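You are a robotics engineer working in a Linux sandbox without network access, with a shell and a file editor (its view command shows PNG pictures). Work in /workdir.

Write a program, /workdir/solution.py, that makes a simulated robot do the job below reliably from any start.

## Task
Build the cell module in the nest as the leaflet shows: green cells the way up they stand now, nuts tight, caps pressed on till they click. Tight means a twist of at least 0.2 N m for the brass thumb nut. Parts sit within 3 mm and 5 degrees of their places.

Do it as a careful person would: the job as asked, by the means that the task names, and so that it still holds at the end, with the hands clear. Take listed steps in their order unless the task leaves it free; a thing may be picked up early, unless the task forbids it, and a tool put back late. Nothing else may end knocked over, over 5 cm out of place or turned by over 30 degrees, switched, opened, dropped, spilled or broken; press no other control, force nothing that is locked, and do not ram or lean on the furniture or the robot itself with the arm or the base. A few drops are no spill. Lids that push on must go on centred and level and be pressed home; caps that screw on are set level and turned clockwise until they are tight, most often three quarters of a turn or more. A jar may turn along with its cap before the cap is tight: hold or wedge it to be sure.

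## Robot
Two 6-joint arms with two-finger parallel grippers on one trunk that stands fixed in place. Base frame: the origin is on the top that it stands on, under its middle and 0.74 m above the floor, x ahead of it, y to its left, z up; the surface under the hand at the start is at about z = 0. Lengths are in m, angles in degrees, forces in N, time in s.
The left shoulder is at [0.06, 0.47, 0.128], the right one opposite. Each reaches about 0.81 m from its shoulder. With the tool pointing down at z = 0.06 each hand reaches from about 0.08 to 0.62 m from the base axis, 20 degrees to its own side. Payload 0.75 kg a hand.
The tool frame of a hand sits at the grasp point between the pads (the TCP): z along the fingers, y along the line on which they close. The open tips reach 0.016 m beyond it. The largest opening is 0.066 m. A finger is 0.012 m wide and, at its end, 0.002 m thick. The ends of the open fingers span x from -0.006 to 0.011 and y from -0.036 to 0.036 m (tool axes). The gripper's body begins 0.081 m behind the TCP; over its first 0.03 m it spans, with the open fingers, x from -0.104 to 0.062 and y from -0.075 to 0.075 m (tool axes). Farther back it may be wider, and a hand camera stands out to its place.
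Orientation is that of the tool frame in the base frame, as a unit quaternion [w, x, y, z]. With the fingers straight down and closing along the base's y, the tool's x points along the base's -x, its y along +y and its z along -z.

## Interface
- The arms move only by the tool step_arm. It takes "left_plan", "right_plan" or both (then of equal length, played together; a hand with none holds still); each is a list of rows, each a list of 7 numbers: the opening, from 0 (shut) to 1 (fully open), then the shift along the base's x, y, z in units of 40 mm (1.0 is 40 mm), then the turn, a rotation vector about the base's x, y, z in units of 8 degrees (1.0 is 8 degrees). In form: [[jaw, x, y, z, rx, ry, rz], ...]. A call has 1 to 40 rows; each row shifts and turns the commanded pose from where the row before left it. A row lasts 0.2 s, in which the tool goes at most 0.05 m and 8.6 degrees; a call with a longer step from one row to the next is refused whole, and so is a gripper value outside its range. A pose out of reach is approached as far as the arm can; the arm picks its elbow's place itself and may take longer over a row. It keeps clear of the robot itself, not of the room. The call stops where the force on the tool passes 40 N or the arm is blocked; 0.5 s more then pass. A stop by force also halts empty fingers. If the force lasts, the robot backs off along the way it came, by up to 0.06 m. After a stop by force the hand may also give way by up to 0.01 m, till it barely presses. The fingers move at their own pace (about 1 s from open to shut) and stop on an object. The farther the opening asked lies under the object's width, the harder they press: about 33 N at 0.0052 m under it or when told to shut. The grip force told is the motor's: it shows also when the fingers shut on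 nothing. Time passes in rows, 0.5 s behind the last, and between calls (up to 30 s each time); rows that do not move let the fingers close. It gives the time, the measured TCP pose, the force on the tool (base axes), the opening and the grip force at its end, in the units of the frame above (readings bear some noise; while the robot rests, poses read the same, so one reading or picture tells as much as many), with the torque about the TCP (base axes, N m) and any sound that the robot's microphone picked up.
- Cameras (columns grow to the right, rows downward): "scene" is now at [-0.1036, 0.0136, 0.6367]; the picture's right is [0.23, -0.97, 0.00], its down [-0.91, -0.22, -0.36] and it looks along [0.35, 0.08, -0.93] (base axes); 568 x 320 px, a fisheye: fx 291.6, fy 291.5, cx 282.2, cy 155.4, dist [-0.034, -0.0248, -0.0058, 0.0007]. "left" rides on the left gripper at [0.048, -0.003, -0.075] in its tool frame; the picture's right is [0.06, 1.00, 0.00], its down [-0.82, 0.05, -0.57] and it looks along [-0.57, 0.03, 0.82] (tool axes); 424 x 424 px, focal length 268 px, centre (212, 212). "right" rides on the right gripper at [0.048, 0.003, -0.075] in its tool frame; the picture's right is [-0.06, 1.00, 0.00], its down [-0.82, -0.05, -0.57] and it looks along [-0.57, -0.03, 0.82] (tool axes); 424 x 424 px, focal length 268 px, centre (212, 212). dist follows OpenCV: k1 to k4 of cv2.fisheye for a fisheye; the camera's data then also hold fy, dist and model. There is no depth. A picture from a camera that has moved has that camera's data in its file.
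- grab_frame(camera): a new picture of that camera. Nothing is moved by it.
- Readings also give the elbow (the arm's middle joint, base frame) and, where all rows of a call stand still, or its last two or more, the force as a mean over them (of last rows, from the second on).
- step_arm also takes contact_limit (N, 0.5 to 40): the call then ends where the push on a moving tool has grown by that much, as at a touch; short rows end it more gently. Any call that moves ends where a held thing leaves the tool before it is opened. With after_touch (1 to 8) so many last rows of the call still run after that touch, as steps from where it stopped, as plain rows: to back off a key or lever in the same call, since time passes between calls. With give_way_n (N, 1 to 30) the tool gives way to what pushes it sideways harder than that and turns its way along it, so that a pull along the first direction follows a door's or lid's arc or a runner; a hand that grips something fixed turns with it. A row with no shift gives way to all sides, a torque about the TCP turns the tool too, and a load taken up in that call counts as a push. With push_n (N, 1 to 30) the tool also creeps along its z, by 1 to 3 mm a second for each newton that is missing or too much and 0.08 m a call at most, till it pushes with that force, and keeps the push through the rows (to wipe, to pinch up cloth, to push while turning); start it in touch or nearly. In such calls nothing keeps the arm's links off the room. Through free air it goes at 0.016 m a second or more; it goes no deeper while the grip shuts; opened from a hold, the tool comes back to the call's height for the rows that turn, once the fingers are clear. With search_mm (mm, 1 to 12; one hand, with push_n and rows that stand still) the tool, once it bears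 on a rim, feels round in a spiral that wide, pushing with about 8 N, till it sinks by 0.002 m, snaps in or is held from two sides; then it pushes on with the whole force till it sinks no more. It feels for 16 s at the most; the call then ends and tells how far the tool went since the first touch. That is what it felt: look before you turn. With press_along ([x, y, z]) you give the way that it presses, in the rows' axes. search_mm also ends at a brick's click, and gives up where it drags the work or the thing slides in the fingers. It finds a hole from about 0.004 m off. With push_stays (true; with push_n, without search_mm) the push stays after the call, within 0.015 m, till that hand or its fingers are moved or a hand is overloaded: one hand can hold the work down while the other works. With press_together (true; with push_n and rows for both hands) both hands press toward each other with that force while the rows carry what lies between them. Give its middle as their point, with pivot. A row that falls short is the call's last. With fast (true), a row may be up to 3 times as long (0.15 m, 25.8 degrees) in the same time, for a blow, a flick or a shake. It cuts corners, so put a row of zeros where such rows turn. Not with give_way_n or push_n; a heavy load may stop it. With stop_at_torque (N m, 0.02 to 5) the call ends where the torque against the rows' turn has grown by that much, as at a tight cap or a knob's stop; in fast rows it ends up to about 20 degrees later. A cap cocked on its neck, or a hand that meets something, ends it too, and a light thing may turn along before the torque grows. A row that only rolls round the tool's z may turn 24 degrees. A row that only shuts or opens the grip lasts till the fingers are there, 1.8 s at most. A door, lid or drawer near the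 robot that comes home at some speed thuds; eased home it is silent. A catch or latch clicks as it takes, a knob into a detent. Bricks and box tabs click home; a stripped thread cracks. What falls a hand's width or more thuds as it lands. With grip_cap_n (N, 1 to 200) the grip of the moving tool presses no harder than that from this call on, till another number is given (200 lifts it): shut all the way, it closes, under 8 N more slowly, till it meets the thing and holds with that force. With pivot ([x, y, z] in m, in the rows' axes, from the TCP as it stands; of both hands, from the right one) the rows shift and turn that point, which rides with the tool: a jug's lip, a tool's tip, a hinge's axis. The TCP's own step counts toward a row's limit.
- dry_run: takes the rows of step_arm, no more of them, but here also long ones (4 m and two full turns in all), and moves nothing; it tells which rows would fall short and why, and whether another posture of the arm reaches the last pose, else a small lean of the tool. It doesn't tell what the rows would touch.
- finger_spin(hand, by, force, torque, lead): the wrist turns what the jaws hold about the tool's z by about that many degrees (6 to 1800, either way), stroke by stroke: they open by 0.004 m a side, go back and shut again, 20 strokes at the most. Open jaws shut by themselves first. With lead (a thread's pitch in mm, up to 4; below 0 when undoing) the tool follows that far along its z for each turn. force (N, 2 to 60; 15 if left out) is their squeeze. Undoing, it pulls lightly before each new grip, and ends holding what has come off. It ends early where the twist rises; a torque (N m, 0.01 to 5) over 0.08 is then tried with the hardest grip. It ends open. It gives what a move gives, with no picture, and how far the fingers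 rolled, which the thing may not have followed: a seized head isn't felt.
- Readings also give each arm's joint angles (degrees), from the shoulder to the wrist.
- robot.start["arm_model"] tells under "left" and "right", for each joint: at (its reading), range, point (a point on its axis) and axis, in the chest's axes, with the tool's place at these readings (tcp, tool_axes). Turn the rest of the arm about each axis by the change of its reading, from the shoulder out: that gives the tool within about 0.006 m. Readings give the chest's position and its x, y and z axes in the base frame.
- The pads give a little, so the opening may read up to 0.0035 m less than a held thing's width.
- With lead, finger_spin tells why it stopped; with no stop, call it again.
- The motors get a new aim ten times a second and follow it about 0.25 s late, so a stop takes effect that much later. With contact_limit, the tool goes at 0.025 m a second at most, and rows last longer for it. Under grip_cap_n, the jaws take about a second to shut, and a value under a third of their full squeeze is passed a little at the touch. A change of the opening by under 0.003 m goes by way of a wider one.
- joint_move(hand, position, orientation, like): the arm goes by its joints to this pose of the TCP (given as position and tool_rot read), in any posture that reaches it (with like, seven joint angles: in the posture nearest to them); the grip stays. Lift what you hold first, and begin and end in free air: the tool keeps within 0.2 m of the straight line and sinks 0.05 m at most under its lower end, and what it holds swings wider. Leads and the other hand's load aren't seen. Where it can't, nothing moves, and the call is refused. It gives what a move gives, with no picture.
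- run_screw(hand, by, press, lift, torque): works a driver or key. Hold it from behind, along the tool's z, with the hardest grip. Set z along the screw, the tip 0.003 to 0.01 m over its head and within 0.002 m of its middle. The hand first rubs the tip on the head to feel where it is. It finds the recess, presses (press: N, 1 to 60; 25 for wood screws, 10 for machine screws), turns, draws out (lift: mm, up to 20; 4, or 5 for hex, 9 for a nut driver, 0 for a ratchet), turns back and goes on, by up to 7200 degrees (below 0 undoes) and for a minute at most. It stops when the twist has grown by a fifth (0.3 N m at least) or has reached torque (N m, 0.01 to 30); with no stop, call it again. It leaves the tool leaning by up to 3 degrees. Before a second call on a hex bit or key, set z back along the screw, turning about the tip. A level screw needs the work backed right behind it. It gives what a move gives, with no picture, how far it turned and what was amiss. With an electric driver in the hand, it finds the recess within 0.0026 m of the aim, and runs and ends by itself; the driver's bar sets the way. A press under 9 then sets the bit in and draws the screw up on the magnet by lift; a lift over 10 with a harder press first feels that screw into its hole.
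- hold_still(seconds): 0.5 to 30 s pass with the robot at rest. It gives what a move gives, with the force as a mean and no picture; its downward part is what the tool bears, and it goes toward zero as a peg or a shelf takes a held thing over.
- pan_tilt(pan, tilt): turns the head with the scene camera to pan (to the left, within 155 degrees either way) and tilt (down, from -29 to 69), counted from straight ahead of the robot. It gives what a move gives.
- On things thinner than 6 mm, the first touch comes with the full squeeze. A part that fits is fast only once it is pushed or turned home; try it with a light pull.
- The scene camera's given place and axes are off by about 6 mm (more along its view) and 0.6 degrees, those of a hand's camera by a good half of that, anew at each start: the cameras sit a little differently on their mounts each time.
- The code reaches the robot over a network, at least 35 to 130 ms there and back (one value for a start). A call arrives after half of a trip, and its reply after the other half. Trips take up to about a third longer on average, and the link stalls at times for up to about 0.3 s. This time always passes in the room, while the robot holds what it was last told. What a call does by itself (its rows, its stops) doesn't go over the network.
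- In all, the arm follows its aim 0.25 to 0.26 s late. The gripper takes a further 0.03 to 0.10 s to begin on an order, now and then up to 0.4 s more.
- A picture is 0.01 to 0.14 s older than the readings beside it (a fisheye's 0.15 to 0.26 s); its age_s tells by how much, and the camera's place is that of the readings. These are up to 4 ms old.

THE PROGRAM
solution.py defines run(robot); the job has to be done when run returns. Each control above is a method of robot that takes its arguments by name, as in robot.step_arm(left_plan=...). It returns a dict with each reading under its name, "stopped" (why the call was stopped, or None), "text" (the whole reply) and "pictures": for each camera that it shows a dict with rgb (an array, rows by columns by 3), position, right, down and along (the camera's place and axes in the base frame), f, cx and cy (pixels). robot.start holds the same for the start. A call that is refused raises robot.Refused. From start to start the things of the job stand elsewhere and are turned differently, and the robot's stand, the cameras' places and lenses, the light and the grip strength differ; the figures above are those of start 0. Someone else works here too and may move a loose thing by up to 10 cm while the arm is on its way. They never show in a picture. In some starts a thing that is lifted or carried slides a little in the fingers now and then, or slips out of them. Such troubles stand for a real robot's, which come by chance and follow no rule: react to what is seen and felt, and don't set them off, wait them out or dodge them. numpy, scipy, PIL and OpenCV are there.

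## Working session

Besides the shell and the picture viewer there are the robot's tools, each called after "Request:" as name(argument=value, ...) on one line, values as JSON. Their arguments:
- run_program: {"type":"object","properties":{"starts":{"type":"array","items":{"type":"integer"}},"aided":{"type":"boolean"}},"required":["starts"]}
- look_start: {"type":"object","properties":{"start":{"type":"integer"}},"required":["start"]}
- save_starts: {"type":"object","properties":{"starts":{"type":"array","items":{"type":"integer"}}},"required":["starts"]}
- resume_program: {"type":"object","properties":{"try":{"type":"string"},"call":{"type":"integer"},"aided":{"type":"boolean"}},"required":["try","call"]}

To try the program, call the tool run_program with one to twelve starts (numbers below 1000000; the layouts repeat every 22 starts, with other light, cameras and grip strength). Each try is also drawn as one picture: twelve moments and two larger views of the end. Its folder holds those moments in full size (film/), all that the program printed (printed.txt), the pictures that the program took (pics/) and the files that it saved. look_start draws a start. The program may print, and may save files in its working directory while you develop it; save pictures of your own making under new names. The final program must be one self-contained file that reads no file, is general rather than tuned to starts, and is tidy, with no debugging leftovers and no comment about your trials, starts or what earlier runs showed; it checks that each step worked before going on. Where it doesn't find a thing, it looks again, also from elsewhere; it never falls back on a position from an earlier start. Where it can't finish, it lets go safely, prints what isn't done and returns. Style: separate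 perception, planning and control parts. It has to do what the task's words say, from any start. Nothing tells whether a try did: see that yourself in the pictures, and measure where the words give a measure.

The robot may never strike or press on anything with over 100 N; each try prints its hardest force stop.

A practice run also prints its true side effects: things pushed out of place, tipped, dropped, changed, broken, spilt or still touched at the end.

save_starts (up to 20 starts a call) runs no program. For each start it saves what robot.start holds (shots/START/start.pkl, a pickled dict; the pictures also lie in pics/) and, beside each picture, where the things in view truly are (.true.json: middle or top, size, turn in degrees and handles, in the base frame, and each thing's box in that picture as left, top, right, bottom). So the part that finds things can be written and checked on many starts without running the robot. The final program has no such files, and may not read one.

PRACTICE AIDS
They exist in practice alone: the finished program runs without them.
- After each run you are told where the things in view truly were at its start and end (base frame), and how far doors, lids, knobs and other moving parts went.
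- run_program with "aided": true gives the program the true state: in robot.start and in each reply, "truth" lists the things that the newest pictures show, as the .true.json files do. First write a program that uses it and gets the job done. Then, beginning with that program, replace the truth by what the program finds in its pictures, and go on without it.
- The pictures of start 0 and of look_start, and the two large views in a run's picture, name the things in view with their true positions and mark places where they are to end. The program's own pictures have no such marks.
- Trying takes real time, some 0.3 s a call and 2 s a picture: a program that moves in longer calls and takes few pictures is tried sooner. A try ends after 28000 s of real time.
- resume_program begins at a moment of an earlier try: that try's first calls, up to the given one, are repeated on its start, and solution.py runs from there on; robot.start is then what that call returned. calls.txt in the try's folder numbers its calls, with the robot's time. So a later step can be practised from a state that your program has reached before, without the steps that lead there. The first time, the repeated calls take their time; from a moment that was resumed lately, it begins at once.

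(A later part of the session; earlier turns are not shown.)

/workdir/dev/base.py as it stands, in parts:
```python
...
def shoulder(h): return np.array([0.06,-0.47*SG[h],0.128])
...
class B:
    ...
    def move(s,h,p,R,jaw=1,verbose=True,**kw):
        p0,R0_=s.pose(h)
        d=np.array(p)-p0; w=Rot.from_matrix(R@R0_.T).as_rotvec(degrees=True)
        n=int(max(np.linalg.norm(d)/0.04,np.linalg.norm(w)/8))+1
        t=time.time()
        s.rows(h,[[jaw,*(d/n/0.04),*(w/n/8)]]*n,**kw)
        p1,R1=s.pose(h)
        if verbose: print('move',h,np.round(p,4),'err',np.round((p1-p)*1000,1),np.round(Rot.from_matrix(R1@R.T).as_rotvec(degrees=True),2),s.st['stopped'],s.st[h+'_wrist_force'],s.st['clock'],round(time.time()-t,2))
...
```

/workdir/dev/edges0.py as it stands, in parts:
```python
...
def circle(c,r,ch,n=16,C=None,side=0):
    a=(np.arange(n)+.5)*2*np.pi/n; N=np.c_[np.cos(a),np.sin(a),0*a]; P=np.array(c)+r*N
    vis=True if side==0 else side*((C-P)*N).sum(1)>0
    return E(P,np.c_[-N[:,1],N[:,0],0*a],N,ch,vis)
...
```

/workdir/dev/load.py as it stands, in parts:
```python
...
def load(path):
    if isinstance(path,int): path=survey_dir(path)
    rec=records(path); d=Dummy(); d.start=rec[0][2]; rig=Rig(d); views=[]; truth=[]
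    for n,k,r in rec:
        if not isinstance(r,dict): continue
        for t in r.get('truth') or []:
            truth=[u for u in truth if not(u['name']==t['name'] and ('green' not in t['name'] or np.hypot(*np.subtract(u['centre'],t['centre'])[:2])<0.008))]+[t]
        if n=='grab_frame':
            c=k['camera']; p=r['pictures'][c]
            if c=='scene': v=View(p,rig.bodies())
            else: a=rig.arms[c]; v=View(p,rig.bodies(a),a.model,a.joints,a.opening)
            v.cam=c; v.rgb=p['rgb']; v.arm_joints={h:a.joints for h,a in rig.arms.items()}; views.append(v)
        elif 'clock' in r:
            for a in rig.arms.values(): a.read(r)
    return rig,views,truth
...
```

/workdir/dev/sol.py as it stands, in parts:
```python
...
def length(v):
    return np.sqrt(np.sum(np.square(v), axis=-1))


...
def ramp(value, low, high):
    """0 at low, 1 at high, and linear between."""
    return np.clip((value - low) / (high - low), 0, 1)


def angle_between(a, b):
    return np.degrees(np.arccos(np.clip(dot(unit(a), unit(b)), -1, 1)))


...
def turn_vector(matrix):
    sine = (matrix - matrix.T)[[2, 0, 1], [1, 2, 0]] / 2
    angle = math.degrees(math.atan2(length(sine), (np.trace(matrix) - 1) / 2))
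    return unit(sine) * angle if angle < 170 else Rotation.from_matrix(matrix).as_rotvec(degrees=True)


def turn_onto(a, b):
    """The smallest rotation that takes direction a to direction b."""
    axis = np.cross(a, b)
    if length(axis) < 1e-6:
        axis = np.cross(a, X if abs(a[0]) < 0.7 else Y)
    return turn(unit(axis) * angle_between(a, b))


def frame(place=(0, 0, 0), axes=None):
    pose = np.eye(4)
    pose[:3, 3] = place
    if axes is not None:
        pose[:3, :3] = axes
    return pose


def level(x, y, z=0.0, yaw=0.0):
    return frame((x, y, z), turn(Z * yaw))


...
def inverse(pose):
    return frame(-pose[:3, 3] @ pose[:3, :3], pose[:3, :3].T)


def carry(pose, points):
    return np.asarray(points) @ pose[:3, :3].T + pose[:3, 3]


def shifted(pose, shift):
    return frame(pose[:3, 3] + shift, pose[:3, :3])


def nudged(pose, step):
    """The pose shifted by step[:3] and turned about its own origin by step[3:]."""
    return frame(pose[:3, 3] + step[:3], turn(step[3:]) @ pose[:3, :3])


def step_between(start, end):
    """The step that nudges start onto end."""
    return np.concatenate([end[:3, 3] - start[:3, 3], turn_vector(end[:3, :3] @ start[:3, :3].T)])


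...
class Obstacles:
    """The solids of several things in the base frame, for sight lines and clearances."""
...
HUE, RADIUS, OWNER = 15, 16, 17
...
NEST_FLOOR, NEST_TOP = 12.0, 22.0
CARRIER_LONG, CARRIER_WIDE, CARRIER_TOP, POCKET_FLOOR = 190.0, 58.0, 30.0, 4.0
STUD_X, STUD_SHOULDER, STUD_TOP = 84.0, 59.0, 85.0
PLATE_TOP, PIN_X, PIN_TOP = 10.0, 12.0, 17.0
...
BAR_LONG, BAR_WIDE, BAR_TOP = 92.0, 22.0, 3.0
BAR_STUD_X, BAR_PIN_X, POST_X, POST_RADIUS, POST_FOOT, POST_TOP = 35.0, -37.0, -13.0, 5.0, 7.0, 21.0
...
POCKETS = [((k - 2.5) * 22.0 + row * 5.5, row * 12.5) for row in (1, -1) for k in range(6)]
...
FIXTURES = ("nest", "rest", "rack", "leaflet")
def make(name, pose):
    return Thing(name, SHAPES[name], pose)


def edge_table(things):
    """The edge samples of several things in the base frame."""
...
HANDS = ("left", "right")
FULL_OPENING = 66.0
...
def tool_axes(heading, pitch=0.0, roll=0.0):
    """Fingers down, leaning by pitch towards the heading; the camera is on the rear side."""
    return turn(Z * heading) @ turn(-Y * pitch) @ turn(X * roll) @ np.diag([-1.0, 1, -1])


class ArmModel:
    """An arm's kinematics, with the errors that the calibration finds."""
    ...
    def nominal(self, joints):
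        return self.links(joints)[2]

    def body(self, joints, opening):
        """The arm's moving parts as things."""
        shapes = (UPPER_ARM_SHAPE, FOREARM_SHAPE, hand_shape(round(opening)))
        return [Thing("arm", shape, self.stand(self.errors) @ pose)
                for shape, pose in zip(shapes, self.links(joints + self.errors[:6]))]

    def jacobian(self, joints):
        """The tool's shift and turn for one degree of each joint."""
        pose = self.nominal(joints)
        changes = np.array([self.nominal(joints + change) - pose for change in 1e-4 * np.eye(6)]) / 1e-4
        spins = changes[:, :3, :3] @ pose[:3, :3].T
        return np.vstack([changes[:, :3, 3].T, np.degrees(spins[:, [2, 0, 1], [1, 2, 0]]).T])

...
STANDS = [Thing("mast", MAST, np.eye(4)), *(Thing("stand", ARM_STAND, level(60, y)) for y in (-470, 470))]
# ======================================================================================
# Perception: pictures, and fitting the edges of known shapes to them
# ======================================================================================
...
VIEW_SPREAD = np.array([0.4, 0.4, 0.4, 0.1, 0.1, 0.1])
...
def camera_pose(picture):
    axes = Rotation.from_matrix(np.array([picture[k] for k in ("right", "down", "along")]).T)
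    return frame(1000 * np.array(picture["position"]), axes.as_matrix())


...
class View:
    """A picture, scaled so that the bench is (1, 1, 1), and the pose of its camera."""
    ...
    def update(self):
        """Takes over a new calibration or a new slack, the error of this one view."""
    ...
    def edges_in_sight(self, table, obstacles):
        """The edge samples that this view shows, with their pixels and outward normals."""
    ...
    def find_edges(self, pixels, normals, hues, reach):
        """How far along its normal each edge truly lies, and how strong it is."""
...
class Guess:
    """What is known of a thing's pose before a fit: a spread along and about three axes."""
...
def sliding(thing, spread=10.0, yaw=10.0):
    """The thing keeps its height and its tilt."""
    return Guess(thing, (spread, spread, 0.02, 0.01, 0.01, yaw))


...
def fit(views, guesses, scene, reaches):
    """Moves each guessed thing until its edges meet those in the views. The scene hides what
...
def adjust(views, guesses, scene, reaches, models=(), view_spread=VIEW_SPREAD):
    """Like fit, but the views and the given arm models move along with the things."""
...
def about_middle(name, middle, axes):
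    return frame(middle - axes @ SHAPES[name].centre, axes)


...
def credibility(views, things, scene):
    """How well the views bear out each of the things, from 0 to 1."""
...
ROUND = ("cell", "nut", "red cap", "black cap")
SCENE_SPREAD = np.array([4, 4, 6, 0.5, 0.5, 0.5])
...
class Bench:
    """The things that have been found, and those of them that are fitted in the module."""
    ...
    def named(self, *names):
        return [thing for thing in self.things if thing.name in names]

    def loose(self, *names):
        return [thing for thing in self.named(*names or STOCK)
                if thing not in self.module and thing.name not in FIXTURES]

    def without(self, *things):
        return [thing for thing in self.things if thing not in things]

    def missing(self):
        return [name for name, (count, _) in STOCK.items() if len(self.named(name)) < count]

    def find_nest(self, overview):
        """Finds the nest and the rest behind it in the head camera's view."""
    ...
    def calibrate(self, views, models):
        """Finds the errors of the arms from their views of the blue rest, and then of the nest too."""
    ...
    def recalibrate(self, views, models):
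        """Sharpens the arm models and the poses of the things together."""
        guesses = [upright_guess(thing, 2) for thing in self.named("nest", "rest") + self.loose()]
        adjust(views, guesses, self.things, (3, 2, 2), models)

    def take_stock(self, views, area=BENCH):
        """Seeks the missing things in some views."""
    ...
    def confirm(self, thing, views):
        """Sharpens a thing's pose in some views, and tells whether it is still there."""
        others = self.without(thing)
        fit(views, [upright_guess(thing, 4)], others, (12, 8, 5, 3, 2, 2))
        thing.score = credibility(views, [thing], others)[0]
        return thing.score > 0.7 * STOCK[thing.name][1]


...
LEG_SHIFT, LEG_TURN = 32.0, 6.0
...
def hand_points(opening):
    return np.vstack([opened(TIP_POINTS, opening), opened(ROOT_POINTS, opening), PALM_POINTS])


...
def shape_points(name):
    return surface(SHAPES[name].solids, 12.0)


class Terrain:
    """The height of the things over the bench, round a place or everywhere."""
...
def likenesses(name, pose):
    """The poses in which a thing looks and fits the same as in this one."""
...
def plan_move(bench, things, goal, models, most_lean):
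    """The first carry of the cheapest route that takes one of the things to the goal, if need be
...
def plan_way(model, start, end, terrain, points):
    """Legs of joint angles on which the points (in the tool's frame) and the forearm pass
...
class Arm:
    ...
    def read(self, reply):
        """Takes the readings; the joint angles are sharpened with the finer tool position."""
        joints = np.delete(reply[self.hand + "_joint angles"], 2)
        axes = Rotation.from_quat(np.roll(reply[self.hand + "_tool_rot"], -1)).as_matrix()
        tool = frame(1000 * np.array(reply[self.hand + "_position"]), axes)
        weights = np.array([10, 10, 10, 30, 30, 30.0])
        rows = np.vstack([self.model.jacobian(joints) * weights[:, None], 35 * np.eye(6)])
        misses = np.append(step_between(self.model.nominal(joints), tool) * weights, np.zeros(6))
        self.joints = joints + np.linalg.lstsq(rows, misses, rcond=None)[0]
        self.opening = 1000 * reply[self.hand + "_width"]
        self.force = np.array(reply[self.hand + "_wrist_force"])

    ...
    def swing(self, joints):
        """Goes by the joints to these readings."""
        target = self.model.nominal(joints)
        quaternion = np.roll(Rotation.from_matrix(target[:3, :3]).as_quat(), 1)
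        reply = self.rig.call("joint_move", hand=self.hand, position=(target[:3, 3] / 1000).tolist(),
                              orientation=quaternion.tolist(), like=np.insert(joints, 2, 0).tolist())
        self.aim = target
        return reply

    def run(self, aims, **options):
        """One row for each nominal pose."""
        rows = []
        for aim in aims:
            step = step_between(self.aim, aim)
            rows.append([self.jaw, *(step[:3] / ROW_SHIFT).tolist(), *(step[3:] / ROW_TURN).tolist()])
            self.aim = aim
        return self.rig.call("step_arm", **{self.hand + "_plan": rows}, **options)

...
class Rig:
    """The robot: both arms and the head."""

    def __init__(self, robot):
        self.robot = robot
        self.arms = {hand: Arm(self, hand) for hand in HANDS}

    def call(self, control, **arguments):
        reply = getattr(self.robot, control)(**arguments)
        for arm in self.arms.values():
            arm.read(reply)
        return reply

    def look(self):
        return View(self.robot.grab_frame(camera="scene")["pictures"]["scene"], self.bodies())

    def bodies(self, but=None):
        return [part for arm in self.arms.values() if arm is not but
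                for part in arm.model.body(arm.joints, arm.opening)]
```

```bash
cd /workdir && cat > src/50_control.py <<'E'
# ======================================================================================
# Control: the arms
# ======================================================================================

ROW_SHIFT, ROW_TURN, MOST_ROWS = 40.0, 8.0, 40

# By how much a joint's command must lead it, against friction and sag, to move it forwards or
# backwards. The shoulder's backward lead grows with the tool's distance.
FORWARD_LEAD = np.array([0.1, -0.32, -0.12, 0.15, 0.12, 0.15])
BACKWARD_LEAD = np.array([-0.1, 0, -0.72, -0.15, -0.22, -0.15])
BACKWARD_LEAD_PER_MM = np.array([0, -0.0032, 0, 0, 0, 0])


class Arm:
    """One arm. It is told true tool poses, and turns them into commands for its soft joints."""

    def __init__(self, rig, hand):
        self.rig, self.hand, self.model = rig, hand, ArmModel(hand)
        self.read(rig.robot.start)
        self.command, self.jaw = self.joints, 1.0
        self.model.mount = inverse(self.model.nominal(self.joints)) @ camera_pose(rig.robot.start["pictures"][hand])
        self.correction = np.eye(4)

    def read(self, reply):
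        """Takes the readings; the joint angles are sharpened with the finer tool position."""
        joints = np.delete(reply[self.hand + "_joint angles"], 2)
        axes = Rotation.from_quat(np.roll(reply[self.hand + "_tool_rot"], -1)).as_matrix()
        tool = frame(1000 * np.array(reply[self.hand + "_position"]), axes)
        weights = np.array([10, 10, 10, 30, 30, 30.0])
        rows = np.vstack([self.model.jacobian(joints) * weights[:, None], 35 * np.eye(6)])
        misses = np.append(step_between(self.model.nominal(joints), tool) * weights, np.zeros(6))
        self.joints = joints + np.linalg.lstsq(rows, misses, rcond=None)[0]
        self.opening = 1000 * reply[self.hand + "_width"]
        self.force = np.array(reply[self.hand + "_wrist_force"])

    @property
    def pose(self):
        return self.correction @ self.model.tool(self.joints)

    def joints_for(self, pose):
        return self.model.joints(inverse(self.correction) @ pose)

    def swing(self, joints):
        """Lets the robot find its own way to these joint angles; the command is then known exactly."""
        target = self.model.nominal(joints)
        quaternion = np.roll(Rotation.from_matrix(target[:3, :3]).as_quat(), 1)
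        reply = self.rig.call("joint_move", hand=self.hand, position=(target[:3, 3] / 1000).tolist(),
                              orientation=quaternion.tolist(), like=np.insert(joints, 2, 0).tolist())
        self.command = joints
        return reply

    def run(self, commands, **options):
        """One row for each command. After a stop, the command lies where the tool got to."""
        for first in range(0, len(commands), MOST_ROWS):
            batch = np.array([self.command, *commands[first:first + MOST_ROWS]])
            aims = [self.model.nominal(command) for command in batch]
            steps = [step_between(a, b) / np.repeat([ROW_SHIFT, ROW_TURN], 3) for a, b in zip(aims, aims[1:])]
            plan = {self.hand + "_plan": [[self.jaw, *step.tolist()] for step in steps]}
            reply = self.rig.call("step_arm", **plan, **options)
            self.command = batch[-1]
            if reply["stopped"]:
                between = np.vstack([np.linspace(a, b, 30) for a, b in zip(batch, batch[1:])])
                here = self.model.nominal(self.joints)
                self.command = min(between, key=lambda command: length(step_between(here, self.model.nominal(command))))
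                break
        return reply

    def lead_for(self, travel, lead):
        """The lead that takes the joints through a travel, given the lead that they have."""
        radius = length(self.pose[:2, 3] - self.model.shoulder[:2])
        usual = np.where(travel > 0, FORWARD_LEAD, BACKWARD_LEAD + radius * BACKWARD_LEAD_PER_MM)
        least = np.where(travel > 0, np.maximum(lead, usual), np.minimum(lead, usual))
        wanted = least + 0.7 * ramp(np.abs(travel), 0.2, 0.8) * (usual - least)
        return lead + ramp(np.abs(travel), 0.02, 0.08) * (wanted - lead)

    def follow(self, legs, **options):
        """Follows legs of joint angles."""
        joints, lead, commands = self.joints, np.clip(self.command - self.joints, -2.2, 1.0), []
        for leg in legs:
            wanted = self.lead_for(leg[-1] - joints, lead)
            shares = ramp(np.arange(1, len(leg) + 1), 0, min(2, len(leg) / 2))
            commands += list(leg + lead + shares[:, None] * (wanted - lead))
            joints, lead = leg[-1], wanted
        return self.run(commands, **options)

    def glide(self, pose, stride=14.0, **options):
        """Goes to a pose in a straight line, by so many millimetres a row."""
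        start = self.pose
        step = step_between(start, pose)
        count = max(2, math.ceil(max(length(step[:3]) / stride, length(step[3:]) / LEG_TURN)))
        return self.follow([self.joints_for(np.array([nudged(start, step * k / count) for k in range(1, count + 1)]))], **options)

    def set_fingers(self, opening):
        self.jaw = min(1.0, opening / FULL_OPENING)
        return self.run([self.command])

    def look(self):
        picture = self.rig.robot.grab_frame(camera=self.hand)["pictures"][self.hand]
        return View(picture, self.rig.bodies(self), self.model, self.joints, self.opening)


class Rig:
    """The robot: both arms and the head."""

    def __init__(self, robot):
        self.robot = robot
        self.arms = [Arm(self, hand) for hand in HANDS]
        self.models = [arm.model for arm in self.arms]

    def call(self, control, **arguments):
        reply = getattr(self.robot, control)(**arguments)
        for arm in self.arms:
            arm.read(reply)
        return reply

    def look(self):
        return View(self.robot.grab_frame(camera="scene")["pictures"]["scene"], self.bodies())

    def bodies(self, but=None):
        return [part for arm in self.arms if arm is not but for part in arm.model.body(arm.joints, arm.opening)]


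E
cat > src/60_job.py <<'E'
# ======================================================================================
# Control: the job
# ======================================================================================

# Where the left hand looks from: x, y, z, heading, pitch and roll. The right hand mirrors it.
SURVEY = ((220, 120, 270, 0, -30, 0), (240, 200, 190, -35, 5, 25), (340, 160, 160, -70, 25, -20),
          (260, 130, 200, -95, 10, 20), (140, 200, 220, -90, -30, 0), (150, 140, 240, -175, -15, 0),
          (220, 360, 270, -120, -30, 0), (380, 280, 270, -170, -30, 0), (380, 40, 270, -170, -30, 0),
          (460, 200, 270, 90, -30, 0), (380, 440, 270, 150, -30, 0), (400, 400, 270, 30, -10, 0))
PARKED = (260, 470, 260, 0, 0, 0)


def mirrored(side, x, y, z, heading, pitch, roll):
    return frame((x, side * y, z), tool_axes(side * heading, pitch, side * roll))


class Seat:
    """A place in the module: the part's pose in the frame of what bears it, the height above
    that pose at which it first meets something, and the height at which it is let go."""

    def __init__(self, name, bearer, pose, mouth, release, most_lean):
        self.name, self.bearer, self.pose = name, bearer, pose
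        self.mouth, self.release, self.most_lean = mouth, release, most_lean


PLATE_Z, BAR_Z = STUD_SHOULDER, STUD_SHOULDER + PLATE_TOP
BAR_X = STUD_X - BAR_STUD_X
SEATS = [Seat("carrier", "nest", level(0, 0, NEST_FLOOR), NEST_TOP - NEST_FLOOR, 0, 45),
         *(Seat("cell", "carrier", level(x, y, POCKET_FLOOR), CARRIER_TOP - POCKET_FLOOR, 15, 50) for x, y in POCKETS),
         Seat("plate", "carrier", level(0, 0, PLATE_Z), STUD_TOP - PLATE_Z, 0, 45),
         Seat("copper bar", "carrier", level(-BAR_X, 0, BAR_Z, 180), STUD_TOP - BAR_Z, 0, 40),
         Seat("aluminium bar", "carrier", level(BAR_X, 0, BAR_Z), STUD_TOP - BAR_Z, 0, 40),
         *(Seat("nut", "carrier", level(x, 0, BAR_Z + BAR_TOP), STUD_TOP - BAR_Z - BAR_TOP, 0, 3) for x in (-STUD_X, STUD_X)),
         *(Seat(name, "carrier", level(side * (BAR_X + POST_X), 0, BAR_Z + POST_FOOT), POST_TOP - POST_FOOT, 0, 35)
           for name, side in (("black cap", -1), ("red cap", 1)))]


class Builder:
    """Does the job."""

    def __init__(self, robot):
        self.rig, self.bench = Rig(robot), Bench()

    def park(self, arm):
        arm.swing(arm.model.joints(mirrored(arm.model.side, *PARKED)))

    def tour(self, arm, stations):
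        views = []
        for station in stations:
            arm.swing(arm.model.joints(mirrored(arm.model.side, *station)))
            arm.set_fingers(FULL_OPENING)
            views.append(arm.look())
        self.park(arm)
        return views

    def survey(self):
        for arm in self.rig.arms:
            self.park(arm)
        self.rig.call("pan_tilt", pan=0, tilt=62)
        self.rig.call("hold_still", seconds=0.5)
        overview = self.rig.look()
        self.bench.find_nest(overview)
        views = [view for arm in self.rig.arms for view in self.tour(arm, SURVEY)]
        self.bench.calibrate(views, self.rig.models)
        adjust([overview], [sliding(mark, 0.01, 0.01) for mark in self.bench.named("nest", "rest")], [], (4, 3, 2, 2),
               view_spread=SCENE_SPREAD)
        self.bench.take_stock([overview, *views])
        self.bench.recalibrate(views, self.rig.models)

    def travel(self, arm, pose, load=None):
        """Takes an arm through free air to a pose, once the other arm is out of the way."""
        for other in self.rig.arms:
            parked = mirrored(other.model.side, *PARKED)
            if other is not arm and length(step_between(other.pose, parked)) > 30:
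                self.go(other, parked)
        return self.go(arm, pose, load)

    def go(self, arm, pose, load=None):
        arm.correction = np.eye(4)
        points = hand_points(max(arm.opening, arm.jaw * FULL_OPENING))
        if load:
            points = np.vstack([points, carry(load.in_hand, shape_points(load.name))])
        legs = plan_way(arm.model, arm.joints, arm.joints_for(pose), Terrain(self.bench.without(load)), points)
        return arm.follow(legs)

    def hover(self, pose, opening, thing, carried):
        points = hand_points(opening)
        if carried:
            points = np.vstack([points, carry(thing.in_hand, shape_points(thing.name))])
        return Terrain(self.bench.without(thing) if carried else self.bench.things, pose[:3, 3]).hover(pose, points)

    def pick(self, move):
        arm, thing = self.rig.arms[move.arm], move.thing
        thing.pose = move.start
        arm.jaw = min(1.0, (move.opening + 10) / FULL_OPENING)
        above = self.hover(thing.pose @ move.grip, move.opening, thing, False)
        rise = above[2, 3] - (thing.pose @ move.grip)[2, 3]
        self.travel(arm, shifted(above, -0.6 * rise * above[:3, 2] * (1, 1, 0)))
        if not self.bench.confirm(thing, [arm.look()]):
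            return False
        grasp = thing.pose @ move.grip
        arm.jaw = move.opening / FULL_OPENING
        arm.glide(shifted(grasp, Z * rise))
        arm.glide(shifted(grasp, Z * min(rise - 10, 24)))
        arm.glide(shifted(grasp, Z * 5), 10)
        arm.glide(grasp)
        arm.set_fingers(0)
        thing.in_hand = inverse(arm.pose) @ thing.pose
        thing.in_hand = inverse(move.grip)
        arm.glide(self.hover(arm.pose, move.width, thing, True))
        return abs(arm.opening - move.width + 1.5) < 3.5

    def sight(self, arm, thing):
        """Looks at the thing in the hand and at the module below it."""
        view, marks = arm.look(), self.bench.named("nest", "rest") + self.bench.module
        thing.pose = view.tool @ thing.in_hand
        fit([view], [Guess(thing, (2, 0.5, 2, 0.7, 4, 4), view.tool[:3, :3])], self.bench.without(thing), (14, 9, 6, 4, 3, 2, 2))
        thing.in_hand = inverse(view.tool) @ thing.pose
        guesses = [sliding(mark, 0.05, 0.02) if mark.name in FIXTURES else sliding(mark, 0.5, 0.3) for mark in marks]
        adjust([view], guesses, self.bench.things, (6, 4, 3, 2, 2), view_spread=3 * VIEW_SPREAD)
        arm.correction = view.tool @ inverse(arm.model.tool(arm.joints))
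        thing.pose = view.tool @ thing.in_hand
        return view

    def goal_of(self, seat):
        return self.bench.named(seat.bearer)[0].pose @ seat.pose

    def aim(self, thing, seat, like):
        """The tool pose that has the thing in its seat, turned like a given pose of it."""
        goal = self.goal_of(seat)
        if thing.name in ROUND:
            upright = turn_onto(like[:3, 2], goal[:3, 2] * np.sign(like[2, 2])) @ like[:3, :3]
            goal = about_middle(thing.name, carry(goal, thing.shape.centre), upright)
        else:
            goal = min(likenesses(thing.name, goal), key=lambda pose: length(step_between(pose, like)))
        return goal @ inverse(thing.in_hand)
E
cat > dev/trace.py <<'E'
import pickle, time, os, traceback, base64, zlib
np.set_printoptions(precision=2, suppress=True, linewidth=200)
_LOG=open('log.txt','w'); _T0=time.process_time()
def log(*a):
    print('[%d]'%Recorder.n,*a,file=_LOG,flush=True)
class Recorder:
    n=0; truth=[]
    def __init__(s, robot):
        s._r = robot; s.start = robot.start; s.Refused = robot.Refused; s._f = open('rec.pkl', 'wb'); s._put(('start', {}, s._strip(robot.start)))
    def _strip(s,r):
        r=dict(r)
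        if 'pictures' in r: r['pictures']={c:{k:v for k,v in p.items() if k!='rgb'} for c,p in r['pictures'].items()}
        return r
    def _put(s, x): pickle.dump(x, s._f); s._f.flush()
    def __getattr__(s, name):
        def f(**kw):
            try: r = getattr(s._r, name)(**kw)
            except s.Refused as e: Recorder.n+=REFUSED_COUNTS; s._put((name, kw, str(e))); log('REFUSED',name,e); raise
            Recorder.n += 1; s._put((name, kw, s._strip(r))); Recorder.last=r
            if r.get('truth'): Recorder.truth=r['truth']
            if name!='grab_frame':
                head=r['text'].split('clock:')[0].strip(); extra=[l for l in r['text'].split('\n') if 'sound' in l or 'heard' in l]
                if r['stopped'] or head not in('','taken') or extra: log('  >>',name,r['stopped'],'|',head,extra)
            return r
        return f
REFUSED_COUNTS=0
def state(b):
    th=b.bench.things[len(STANDS):]
    return dict(n=Recorder.n,things=[(t.name,{k:v for k,v in vars(t).items() if k not in('name','shape')}) for t in th],module=[th.index(t) for t in b.bench.module],
        arms=[dict(errors=a.model.errors,mount=a.model.mount,command=a.command,jaw=a.jaw,correction=a.correction,joints=a.joints,opening=a.opening) for a in b.rig.arms])
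def checkpoint(b,tag=''):
    pickle.dump(state(b),open('cp%d.pkl'%Recorder.n,'wb')); log('CHECKPOINT',tag,'cpu %.0f'%(time.process_time()-_T0))
def restore(robot,st):
    eye=dict(position=[0,0,0],right=[1,0,0],down=[0,1,0],along=[0,0,1])
    robot.start={**robot.start,'pictures':{h:eye for h in HANDS}}
    b=Builder(robot); Recorder.n=st['n']; th=[]
    for n,d in st['things']: t=make(n,d['pose']); vars(t).update(d); th.append(t)
    b.bench.things+=th; b.bench.module=[th[k] for k in st['module']]
    for a,d in zip(b.rig.arms,st['arms']):
        a.model.errors=d['errors']; a.model.mount=d['mount']; a.command=d['command']; a.jaw=d['jaw']; a.correction=d['correction']
    return b
def bgr(v,g=0.8): return (np.clip(v.image[...,::-1]*0.62,0,1)**g*255).astype(np.uint8)
def snap(tag,v,things,scene=()):
    S=2; im=cv2.resize(bgr(v),None,fx=S,fy=S,interpolation=cv2.INTER_CUBIC)
    c,_=cv2.findContours(cv2.resize((~v.clear).astype(np.uint8),None,fx=S,fy=S,interpolation=cv2.INTER_NEAREST),cv2.RETR_LIST,cv2.CHAIN_APPROX_SIMPLE); cv2.drawContours(im,c,-1,(255,255,0),1)
    if things:
        t,px,n=v.edges_in_sight(edge_table(things),Obstacles([*things,*scene])); m,s=v.find_edges(px,n,t[:,HUE].astype(int),2)
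        for p,a,b in zip(px,m,s): cv2.circle(im,tuple(np.round((p+.5)*S-.5).astype(int).tolist()),1,(255,0,255) if abs(a)<1 and b>.02 else (0,0,255),-1)
    cv2.imwrite('o%04d_%s.jpg'%(Recorder.n,tag),im[::-1,::-1] if v.model else im,[cv2.IMWRITE_JPEG_QUALITY,88])
def P(p): return '%s %s'%(p[:3,3].round(1),turn_vector(p[:3,:3]).round(1))
E
cat > dev/x_ins.py <<'E'
def trial(b,seat):
    goal=shifted(b.goal_of(seat),Z*seat.release)
    m=plan_move(b.bench,b.bench.loose(seat.name),goal,b.rig.models,seat.most_lean); arm=b.rig.arms[m.arm]; t=m.thing
    log('PLAN',seat.name,arm.hand,m.cost,m.final,P(m.start),'lean',angle_between((m.end@m.grip)[:3,2],-Z),m.opening,m.release)
    ok=b.pick(m); log('picked',ok,t.score,arm.opening,P(t.pose))
    if not ok: return False
    g0=t.in_hand; aim=b.aim(t,seat,m.end)
    b.travel(arm,b.hover(shifted(aim,Z*seat.mouth),m.width,t,True),t)
    for up in (8,3):
        v=b.sight(arm,t); snap('sight',v,[t,*b.bench.named('nest','rest'),*b.bench.module],b.bench.things); aim=b.aim(t,seat,m.end)
        log('in hand',step_between(g0,t.in_hand),'slack',v.slack,'off',step_between(aim,arm.pose))
        arm.glide(shifted(aim,Z*(seat.mouth+up)))
    for k in range(4):
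        e=step_between(aim,arm.pose); log('off',e,arm.force)
        if length(e[:2])<0.5: break
        arm.glide(shifted(aim,Z*(seat.mouth+2)))
    arm.glide(shifted(aim,Z*(seat.release-2)),4,contact_limit=6); e=step_between(aim,arm.pose); log('down',e,arm.force)
    if e[2]>seat.release+3:
        r=arm.run([arm.command]*2,push_n=8,search_mm=4,press_along=[0,0,-1]); e=step_between(aim,arm.pose); log('searched',e,arm.force,r['text'][:300])
    v=arm.look(); t.pose=v.tool@t.in_hand; snap('in',v,[t],b.bench.things)
    arm.set_fingers(m.release)
    arm.glide(b.hover(arm.pose,m.release,t,False)); arm.swing(arm.joints); arm.set_fingers(66)
    t.pose=aim@t.in_hand
    if t.name=='carrier': t.pose=b.goal_of(seat)
    v=arm.look(); p=t.pose; fit([v],[Guess(t,(1,1,.1 if t.name=='carrier' else 3,.1,.1,1))],b.bench.without(t),(12,8,5,3,2,2)); log('after',step_between(p,t.pose),credibility([v],[t],b.bench.without(t))); snap('after',v,[t],b.bench.things)
    b.bench.module.append(t)
    return True
def run(robot):
    robot=Recorder(robot)
    if STATE: b=restore(robot,STATE)
    else: b=Builder(robot); b.survey(); log('missing',b.bench.missing())
    while len(b.bench.module)<5:
        checkpoint(b)
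        if not trial(b,SEATS[len(b.bench.module)]): break
    checkpoint(b)
E
cat > build.py <<'E'
import sys,glob,base64
parts=[open(f).read() for f in sorted(glob.glob('/workdir/src/[0-9]*.py'))]
src=''.join(parts).rstrip()+'\n'
open('/workdir/dev/sol.py','w').write(src)
extra=''.join('\n\n'+open('/workdir/dev/'+f).read() for f in sys.argv[1:] if f.endswith('.py'))
cp=[f for f in sys.argv[1:] if f.endswith('.pkl')]
if extra: extra+='\nSTATE=%s\n'%('pickle.loads(base64.b64decode(%r))'%base64.b64encode(open(cp[0],'rb').read()) if cp else None)
if 'lib' not in sys.argv: open('/workdir/solution.py','w').write(src+extra)
E
sed -i 's/rig.arms.values()/rig.arms/; s/rig.arms\[c\]/rig.arms[HANDS.index(c)]/; s/rig.arms.items()/zip(HANDS,rig.arms)/' dev/load.py dev/f2.py
python build.py trace.py x_ins.py
```

```text
(no output)
```

Request:
run_program(starts=[6,0])

```text
start 6: the program ran to its end; ended at 289 s after 193 calls; force stops 0; side effects: none; picture: runs/015_start6/film.png
truly, at the start (base frame, m): black cell carrier middle [0.216, -0.25, 0.042], turned 24.0 degrees; green battery cell middle [0.364, 0.425, 0.033], turned 90.0 degrees; green battery cell middle [0.222, 0.184, 0.033], turned 57.0 degrees; green battery cell middle [0.15, 0.247, 0.033], turned -33.0 degrees; green battery cell middle [0.157, -0.064, 0.033], turned -71.0 degrees; green battery cell middle [0.295, 0.139, 0.033], turned 151.0 degrees; green battery cell middle [0.481, 0.148, 0.033], turned -77.0 degrees; green battery cell middle [0.21, 0.038, 0.033], turned 53.0 degrees; green battery cell middle [0.239, 0.374, 0.033], turned 19.0 degrees; green battery cell middle [0.265, 0.426, 0.033], turned -141.0 degrees; green battery cell middle [0.223, 0.322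, 0.033], turned -60.0 degrees; green battery cell middle [0.425, 0.158, 0.033], turned -172.0 degrees; green battery cell middle [0.477, -0.08, 0.033], turned 136.0 degrees; black top plate middle [0.414, -0.302, 0.009], turned -115.0 degrees; aluminium busbar middle [0.388, -0.199, 0.016], turned -34.0 degrees; copper busbar middle [0.481, 0.299, 0.011], turned 45.0 degrees
truly, at the end (base frame, m): black cell carrier middle [0.276, 0.0, 0.054], turned 90.0 degrees; green battery cell middle [0.288, 0.05, 0.049], turned 29.0 degrees; green battery cell middle [0.222, 0.184, 0.033], turned 57.0 degrees; green battery cell middle [0.15, 0.247, 0.033], turned -33.0 degrees; green battery cell middle [0.157, -0.064, 0.033], turned -71.0 degrees; green battery cell middle [0.295, 0.139, 0.033], turned 151.0 degrees; green battery cell middle [0.481, 0.148, 0.033], turned -77.0 degrees; green battery cell middle [0.288, -0.016, 0.049], turned 37.0 degrees; green battery cell middle [0.288, 0.006, 0.049], turned -11.0 degrees; green battery cell middle [0.288, 0.028, 0.049], turned 171.0 degrees; green battery cell middle [0.223, 0.322, 0.033], turned -60.0 degrees; green battery cell middle [0.425, 0.158, 0.033], turned -172.0 degrees; green battery cell middle [0.477, -0.08, 0.033], turned 136.0 degrees; black top plate middle [0.414, -0.302, 0.009], turned -115.0 degrees; aluminium busbar middle [0.388, -0.199, 0.016], turned -34.0 degrees; copper busbar middle [0.481, 0.299, 0.011], turned 45.0 degrees

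start 0: the program ran to its end; ended at 337 s after 199 calls; force stops 0; side effects: none; picture: runs/015_start0/film.png
truly, at the start (base frame, m): black cell carrier middle [0.093, -0.21, 0.042], turned 77.0 degrees; green battery cell middle [0.562, 0.168, 0.033], turned 51.0 degrees; green battery cell middle [0.473, 0.251, 0.033], turned 120.0 degrees; green battery cell middle [0.124, 0.194, 0.033], turned 103.0 degrees; green battery cell middle [0.46, 0.194, 0.033], turned -31.0 degrees; green battery cell middle [0.254, 0.252, 0.033], turned 150.0 degrees; green battery cell middle [0.294, 0.361, 0.033], turned 69.0 degrees; green battery cell middle [0.506, 0.172, 0.033], turned 167.0 degrees; green battery cell middle [0.177, 0.201, 0.033], turned -159.0 degrees; green battery cell middle [0.112, 0.243, 0.033], turned -80.0 degrees; green battery cell middle [0.279, 0.412, 0.033], turned 82.0 degrees; green battery cell middle [0.212, -0.04, 0.033], turned 7.0 degrees; green battery cell middle [0.138, 0.095, 0.033], turned 58.0 degrees; black top plate middle [0.398, -0.355, 0.009], turned 76.0 degrees; aluminium busbar middle [0.341, -0.331, 0.016], turned 6.0 degrees; copper busbar middle [0.387, 0.039, 0.022], turned 94.0 degrees
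truly, at the end (base frame, m): black cell carrier middle [0.275, -0.05, 0.054], turned -90.0 degrees; green battery cell middle [0.562, 0.168, 0.033], turned 51.0 degrees; green battery cell middle [0.252, -0.065, 0.051], turned 54.0 degrees; green battery cell middle [0.124, 0.194, 0.033], turned 103.0 degrees; green battery cell middle [0.254, 0.252, 0.033], turned 150.0 degrees; green battery cell middle [0.287, -0.022, 0.049], turned 24.0 degrees; green battery cell middle [0.177, 0.201, 0.033], turned -159.0 degrees; green battery cell middle [0.112, 0.243, 0.033], turned -80.0 degrees; green battery cell middle [0.279, 0.412, 0.033], turned 82.0 degrees; green battery cell middle [0.295, 0.022, 0.051], turned -11.0 degrees; green battery cell middle [0.287, -0.045, 0.049], turned 63.0 degrees; black top plate middle [0.398, -0.355, 0.009], turned 76.0 degrees; aluminium busbar middle [0.341, -0.331, 0.016], turned 6.0 degrees; copper busbar middle [0.387, 0.039, 0.022], turned 94.0 degrees; brass thumb nut middle [0.24, -0.23, 0.008], turned -109.0 degrees; red terminal cap middle [0.215, -0.186, 0.009], turned 94.0 degrees
```

```bash
cd /workdir && cat runs/015_start6/log.txt | cut -c1-260; cat runs/015_start0/log.txt | cut -c1-260
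```

```text
[79] missing []
[79] CHECKPOINT  cpu 35
[79] PLAN carrier right 0.06512469943591022 True [ 211.2 -248.6   -0. ] [  -0.    -0.  -156.4] lean 0.0009126736451392885 66.0 66.0
[87] picked True 0.8212066241818033 57.8 [ 210.6 -248.9   -0. ] [  -0.    -0.  -156.5]
[89] in hand [-1.02 -0.28  0.83  0.01  0.29 -0.04] slack [-0.29  0.17  0.03 -0.04  0.05  0.24] off [-1.81  1.54 51.35 -0.72  0.01  0.38]
[91] in hand [-0.94 -0.36  0.71  0.05  0.34 -0.04] slack [-0.34 -0.85  1.49 -0.09 -0.   -0.03] off [ 0.18 -0.34 17.36 -0.69  0.13  0.18]
[92] off [ 0.23 -0.55 10.76 -0.16  0.22 -0.21] [ 4.8 12.6 -1.8]
[93] off [ 0.32 -0.74 10.34 -0.15  0.21 -0.04] [ 2.4  4.9 -4.1]
[94] off [-0.25  0.13 10.68 -0.14 -0.18  0.29] [ 1.4  2.4 -5.3]
[95]   >> step_arm stopped in row 2 (right hand): the force on the tool changed by as much as was asked; the commanded pose now lies on the row's line, as far along as the tool got |  []
[95] down [ 0.1   0.65  9.43  0.12 -0.29 -0.13] [-2.6 -7.4 -2.9]
[96]   >> step_arm stopped in row 2 (right hand): it sank and bears again, or is held from two sides; the commanded pose is now the measured one |  []
[96] searched [ 0.21  0.54  0.22  0.36 -0.52  0.04] [ 4.6 11.8  5. ] clock: 132.8
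left_position: [0.2597, 0.4698, 0.2573]
left_tool_rot: [-0.007, -0.002, 1.0, 0.001]
left_wrist_force: [0.4, -1.5, -0.2]
left_mean force: [0.24, -0.07, 0.19]
left_torque: [-0.03, -0.03, 0.0]
left_width: 0.0661
left_grip_force: 0.2
left_joint angles: [0.2, -29.3, 0.0, 112.0, -0.1, 98.2, 0
[102] after [ 0.21 -0.62 -0.06 -0.04  0.   -0.15] [0.65]
[102] CHECKPOINT  cpu 36
[102] PLAN cell left 0.0017886541677647348 True [363.6 424.1   0. ] [-0. -0. -0.] lean 0.04519154666103926 32.4 32.4
[111] picked True 0.7207602327024298 16.8 [363.9 424.6   0. ] [-0. -0. -0.]
[113] in hand [ 0.26  0.39 -1.22 -0.27 -0.45 -0.06] slack [ 0.07 -0.56  1.    0.11  0.1   0.12] off [-2.36  0.65 73.03 -0.05 -0.16 -0.03]
[115] in hand [ 0.45  0.62 -2.48 -0.73 -1.15 -0.35] slack [-0.05 -0.65  1.31  0.14  0.08  0.09] off [ 0.24  0.51 35.43  0.01 -0.75  0.29]
[116] off [-0.54  0.16 27.3   0.14 -0.03  0.23] [ 0.5 -1.2  4.5]
[117] off [ 0.18  0.05 27.32 -0.03  0.1   0.16] [-5.8 10.8 -1.9]
[118] down [ 0.19  0.45 13.15 -0.04  0.03 -0.37] [ 0.1 -1.8  4.4]
[124] after [-0.43  0.61  2.44 -0.   -0.01  0.  ] [0.42]
[124] CHECKPOINT  cpu 38
[124] PLAN cell left 0.00179843529959034 True [264.3 426.3  -0. ] [ -0.  -0. -15.] lean 0.04524925082881015 32.4 32.4
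[132] picked True 0.660682279321528 16.6 [264.2 426.3   0. ] [  0.   0. -15.]
[134] in hand [ 0.55  0.28 -1.42 -0.31 -0.27 -0.04] slack [-0.07  0.02  0.76  0.02  0.02  0.02] off [-4.91 -0.07 86.43  0.1  -0.08 -0.22]
[136] in hand [ 0.72  0.38 -2.04 -0.71 -0.54 -0.16] slack [ 0.08  0.08  1.1  -0.01  0.08 -0.06] off [-1.    0.79 35.55  0.15 -0.42 -0.06]
[137] off [-0.13 -0.08 29.36 -0.16 -0.18 -0.15] [-0.1 -0.7  3.9]
[138] down [-0.36  0.99 11.72  0.03  0.16  0.13] [ 0.7 -1.1  3.4]
[144] after [-0.41  0.28  1.68 -0.   -0.01  0.  ] [0.27]
[144] CHECKPOINT  cpu 41
[144] PLAN cell left 0.001847671243498592 True [238.4 375.1   0. ] [ -0.  -0. -30.] lean 0.045254848101559934 32.4 32.4
[152] picked True 0.6799421185717995 16.7 [238.4 375.1   0. ] [ -0.   0. -30.]
[154] in hand [ 0.5  -0.63 -2.48  0.21 -0.67  0.06] slack [-0.01  0.55  0.54 -0.02  0.04 -0.01] off [-4.47  0.47 86.53 -0.9  -0.2  -0.36]
[156] in hand [ 0.79 -0.83 -3.45  0.4  -1.09  0.17] slack [ 0.21  0.48  1.42  0.01  0.11 -0.04] off [ 0.22  1.3  34.17 -0.44 -0.15 -0.04]
[157] off [-0.91  1.21 27.21  0.32  0.08  0.07] [-6.9 14.9 -3. ]
[158] off [ 0.45 -1.54 26.94  0.05  0.05  0.1 ] [-8.9 16.8 -1.9]
[159] off [ 0.25 -0.51 23.18  0.24  0.16  0.05] [  9.5 -18.4   0.9]
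[160] off [-0.12 -0.06 23.19  0.33  0.3  -0.21] [ 5.4 -9.6 -4.9]
[161]   >> step_arm stopped in row 3 (left hand): the force on the tool changed by as much as was asked; the commanded pose now lies on the row's line, as far along as the tool got |  []
[161] down [ 0.06 -0.37 18.03  0.1   0.03 -0.28] [  6.5 -13.2   1.1]
[162] searched [-1.46  3.86  2.01 -3.31 -1.21 -0.94] [  6.1 -20.2  10.4] clock: 232.9
left_position: [0.286, 0.0042, 0.0798]
left_tool_rot: [0.008, 0.511, 0.858, -0.039]
left_wrist_force: [6.1, -20.2, 10.4]
left_mean force: [0.0, -3.46, 10.3]
left_torque: [0.21, -0.02, 0.0]
left_width: 0.0167
left_grip_force: 28.6
left_joint angles: [62.9, 33.2, 0.0, 69.8, 3.3, 73.9, 0.5
[168] after [ 0.65  0.38 -1.62 -0.    0.01 -0.  ] [0.51]
[168] CHECKPOINT  cpu 44
[168] PLAN cell right 0.0009444695539057037 True [206.5  38.6   0. ] [ 0.  0. 75.] lean 0.04524342470427339 32.4 32.4
[177] picked True 0.5282270476660863 17.0 [207.1  38.9   0. ] [ 0.  0. 75.]
[179] in hand [ 1.78 -0.58 -0.99  0.33 -0.28  0.04] slack [-0.03  0.26  1.23 -0.09  0.16 -0.06] off [ 1.9  -1.46 81.59 -0.22 -0.43  0.04]
[181] in hand [ 1.97 -0.55 -1.8   0.4  -0.61  0.07] slack [0.18 0.31 0.27 0.02 0.14 0.15] off [ 1.79 -0.02 33.16  0.21 -0.44 -0.08]
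[182] off [-0.46  0.53 25.99 -0.09  0.29  0.23] [-1.5 -3.5  2.2]
[183] off [-0.6   0.43 25.45 -0.19  0.14  0.25] [ 0.7  0.9 -3.8]
[184] off [-0.82 -0.42 25.72 -0.42  0.18 -0.04] [ 2.8  5.2 -4.6]
[185] off [-0.06 -0.14 25.44 -0.11 -0.21  0.51] [ 5.9 14.4 -0.8]
[186]   >> step_arm stopped in row 1 (right hand): the force on the tool changed by as much as was asked; the commanded pose now lies on the row's line, as far along as the tool got |  []
[186] down [-0.22 -0.2  24.59 -0.06 -0.16  0.59] [1.7 5.1 0.6]
[187] searched [ 0.56  1.8   1.25  1.11 -0.99  0.03] [ 3.3  6.4 13.7] clock: 284.1
left_position: [0.2557, 0.4657, 0.2648]
left_tool_rot: [0.013, 0.014, 1.0, -0.025]
left_wrist_force: [-0.3, 0.1, 0.2]
left_mean force: [-0.17, -0.01, -0.33]
left_torque: [0.05, -0.03, 0.0]
left_width: 0.066
left_grip_force: 0.0
left_joint angles: [-1.6, -31.3, 0.0, 111.9, 2.9, 98.1, -2.
[193] after [ 0.34 -0.    0.4   0.01  0.01 -0.  ] [0.48]
[193] CHECKPOINT  cpu 46
[79] missing []
[79] CHECKPOINT  cpu 34
[79] PLAN carrier right 0.9122114981355466 True [  93.3 -212.3    0. ] [ 0. -0. 77.] lean 19.998990472117306 66.0 66.0
[87] picked True 0.8333333333333334 57.5 [  93.4 -211.7    0. ] [-0.  0. 77.]
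[89] in hand [-0.29  0.34  1.16 -0.09  0.05 -0.03] slack [ 0.12 -0.   -0.66 -0.03  0.14  0.05] off [-0.75 -1.7  50.19 -0.13  0.03  0.04]
[91] in hand [-0.34  0.38  0.99 -0.06  0.2   0.02] slack [-0.56  1.16  1.37 -0.08  0.09 -0.08] off [-0.61 -0.27 18.25 -0.21  0.07 -0.05]
[92] off [-0.7  -0.47 10.78 -0.12  0.14  0.08] [0.6 0.3 1.8]
[93] off [-0.03 -0.77 10.87 -0.18  0.06 -0.07] [ 2.1  1.8 -6.1]
[94] off [ 0.36 -0.21 11.22  0.02 -0.07  0.01] [ 3.2  3.7 -5.4]
[95]   >> step_arm stopped in row 3 (right hand): the force on the tool changed by as much as was asked; the commanded pose now lies on the row's line, as far along as the tool got |  []
[95] down [-0.38  0.1   7.41  0.    0.13 -0.1 ] [-3.  -1.6 -5.4]
[96] searched [ 1.09  0.98 -2.02  1.35  0.49  0.98] [-4.8  0.1 11.6] clock: 152.7
left_position: [0.2594, 0.4699, 0.2574]
left_tool_rot: [-0.005, 0.001, 1.0, -0.001]
left_wrist_force: [0.1, -0.1, -0.3]
left_mean force: [0.15, -0.1, -0.06]
left_torque: [-0.03, 0.0, -0.01]
left_width: 0.0659
left_grip_force: 0.1
left_joint angles: [0.0, -29.5, 0.0, 112.1, 0.1, 98.1, -0
[102] after [ 1.52  0.23 -0.08  0.04 -0.01  0.1 ] [0.7]
[102] CHECKPOINT  cpu 36
[102] PLAN cell left 0.00013117920426302973 True [211.7 -42.3   0. ] [ -0.  -0. -75.] lean 0.04442458431173726 32.4 32.4
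[111] picked True 0.40623971352016247 16.7 [211.8 -41.8   0. ] [ -0.   0. -75.]
[113] in hand [-0.43 -0.49 -0.42  0.02  1.75 -0.02] slack [-0.33 -0.27  0.05 -0.01 -0.07  0.03] off [ 3.29 -0.32 68.54  2.14  0.74  0.23]
[115] in hand [-0.27 -0.53 -0.89  0.2   1.61 -0.18] slack [-0.15 -0.22  0.11 -0.08  0.    0.15] off [-0.62 -0.03 31.32 -0.04  0.53  0.01]
[116] off [-0.57 -0.97 31.35 -0.18 -0.01  0.04] [  8.6 -17.4   0.7]
[117] off [ 0.7   0.14 26.73 -0.14 -0.18  0.05] [ 0.  -2.7  3.6]
[118] off [-0.13  0.01 26.42  0.25  0.39 -0.39] [-8.  15.9 -3.6]
[119]   >> step_arm stopped in row 4 (left hand): the force on the tool changed by as much as was asked; the commanded pose now lies on the row's line, as far along as the tool got |  []
[119] down [ 0.62 -0.34 21.78  0.32  0.3   0.04] [-3.8  7.8 -2. ]
[120] searched [-1.19  3.24 15.86 -0.83 -0.28  0.15] [ 0.4 -0.7  8.5] clock: 201.3
left_position: [0.2886, 0.0036, 0.0944]
left_tool_rot: [0.016, 0.585, 0.811, -0.002]
left_wrist_force: [0.4, -0.7, 8.5]
left_mean force: [0.28, -1.85, 11.47]
left_torque: [-0.34, -0.07, -0.03]
left_width: 0.0167
left_grip_force: 33.5
left_joint angles: [64.2, 34.1, 0.0, 65.3, -0.7, 78.9
[126] after [ 0.78  0.05  0.   -0.    0.01  0.  ] [0.06]
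[126] CHECKPOINT  cpu 38
[126] PLAN cell left 0.06997151779763361 True [293.3 359.2   0. ] [  0.   0. -30.] lean 7.46098745221571 32.4 32.4
[134] picked True 0.6679690945525333 16.7 [293.8 358.9   0. ] [ -0.   0. -30.]
[136] in hand [ 2.19 -0.27 -1.02 -0.03 -0.46  0.13] slack [ 0.08  0.34  0.43 -0.1   0.   -0.08] off [-5.39  4.57 81.8  -0.17  0.09 -0.42]
[138] in hand [ 2.36 -0.29 -1.52 -0.04 -0.63  0.16] slack [-0.73  0.5   0.29 -0.09 -0.08  0.06] off [ 1.27  1.74 31.43 -0.09 -0.12 -0.17]
[139] off [ 1.24  1.72 28.83  0.13 -0.15 -0.14] [-7.2 17.4  0.6]
[140] off [ 1.45 -0.35 29.    0.03 -0.03  0.06] [-8.3 18.1  0. ]
[141] off [ 1.49 -0.62 28.98 -0.15 -0.1   0.12] [  8.9 -19.8   3.8]
[142] off [ 1.36 -0.48 29.1  -0.26 -0.11  0.25] [  9.9 -19.7   4.7]
[144] down [-0.69  0.7  12.36  0.08  0.39 -0.16] [ 0.7 -0.3  5.3]
[150] after [-0.84  0.13  0.45 -0.   -0.01 -0.  ] [0.31]
[150] CHECKPOINT  cpu 41
[150] PLAN cell right 0.07450961669140896 True [137.7  93.2   0. ] [ 0. -0. 60.] lean 7.544906561300779 32.4 32.4
[159] picked True 0.6997391823309419 16.7 [138.2  93.2   0. ] [-0.  0. 60.]
[161] in hand [-1.48 -0.07 -2.04  0.35 -1.9  -1.16] slack [-0.2  -0.77  0.48 -0.02  0.06  0.07] off [ 2.67 -0.86 83.94  1.45 -1.04  0.77]
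[163] in hand [-1.12 -0.02 -3.48  0.56 -2.25 -1.8 ] slack [ 0.08 -0.1   0.23  0.05  0.11  0.01] off [ 0.29  1.53 34.09  0.33 -0.02  0.5 ]
[164] off [ 0.57 -0.29 27.3  -0.24 -0.11  0.12] [0.7 1.7 4.5]
[165] off [-0.09 -0.46 26.6  -0.25  0.04  0.08] [ 3.6  3.2 -2.4]
[166]   >> step_arm stopped in row 2 (right hand): the force on the tool changed by as much as was asked; the commanded pose now lies on the row's line, as far along as the tool got |  []
[166] down [-0.33 -0.74 24.06 -0.11  0.01  0.03] [-2.2 -1.3 -2.2]
[167] searched [-1.43  0.84 -1.65  1.01 -0.8   0.53] [ -3.8 -13.3  12.3] clock: 281.9
left_position: [0.2552, 0.4731, 0.2635]
left_tool_rot: [0.005, -0.031, 0.999, 0.008]
left_wrist_force: [-0.8, 0.8, -0.7]
left_mean force: [-1.08, -0.08, -1.13]
left_torque: [-0.03, -0.04, 0.01]
left_width: 0.0657
left_grip_force: 0.1
left_joint angles: [0.0, -30.8, 0.0, 111.8, -0.9, 98.
[173] after [ 0.35 -0.06  0.32  0.    0.01  0.  ] [0.5]
[173] CHECKPOINT  cpu 43
[173] PLAN cell left 0.32793258238826445 True [472.6 248.5  -0. ] [ -0.   0. -30.] lean 14.968221273323357 32.4 32.4
[182] picked True 0.6946844940095962 16.9 [472.3 249.1   0. ] [ -0.   0. -30.]
[184] in hand [ 1.41 -0.67 -2.31  0.07 -1.02 -0.55] slack [-0.34 -0.37  0.24 -0.05 -0.11 -0.06] off [-4.4   0.28 81.76 -0.9  -0.01  0.07]
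[186] in hand [ 1.38 -1.07 -2.78  0.26 -1.46 -2.16] slack [-0.13 -0.47  0.56  0.05  0.04 -0.15] off [ 3.93  1.55 32.59 -0.21  0.09  0.85]
[187] off [ 3.77  0.96 28.37  0.01 -0.14 -0.21] [-4.3 13.7  3.4]
[188] off [ 3.15  0.78 28.42  0.04 -0.17 -0.28] [ 3.  -3.9 -2. ]
[189] off [-1.88 -0.54 27.79  0.14 -0.07 -0.52] [  9.2 -19.5   4.7]
[190] off [-0.42  1.05 24.99  0.2   0.32 -0.1 ] [  4.7 -15.2  -0.2]
[192]   >> step_arm stopped in row 1 (left hand): the force on the tool changed by as much as was asked; the commanded pose now lies on the row's line, as far along as the tool got |  []
[192] down [ 1.57 -1.49 31.1  -0.54 -0.13  0.2 ] [ 3.2 -7.3 -0.1]
[193] searched [-0.55  1.47 24.32 -2.68 -1.18  0.69] [-4.8 12.2  7.2] clock: 332.3
left_position: [0.2896, -0.0671, 0.1009]
left_tool_rot: [0.124, 0.479, 0.867, -0.064]
left_wrist_force: [-4.8, 12.2, 7.2]
left_mean force: [0.97, -2.79, 11.29]
left_torque: [-0.32, -0.15, -0.02]
left_width: 0.0168
left_grip_force: 32.8
left_joint angles: [68.0, 38.2, 0.0, 58.3, -3.5, 67
[199] after [ 0.  0.  0. -0.  0. -0.] [0.]
[199] CHECKPOINT  cpu 45
```

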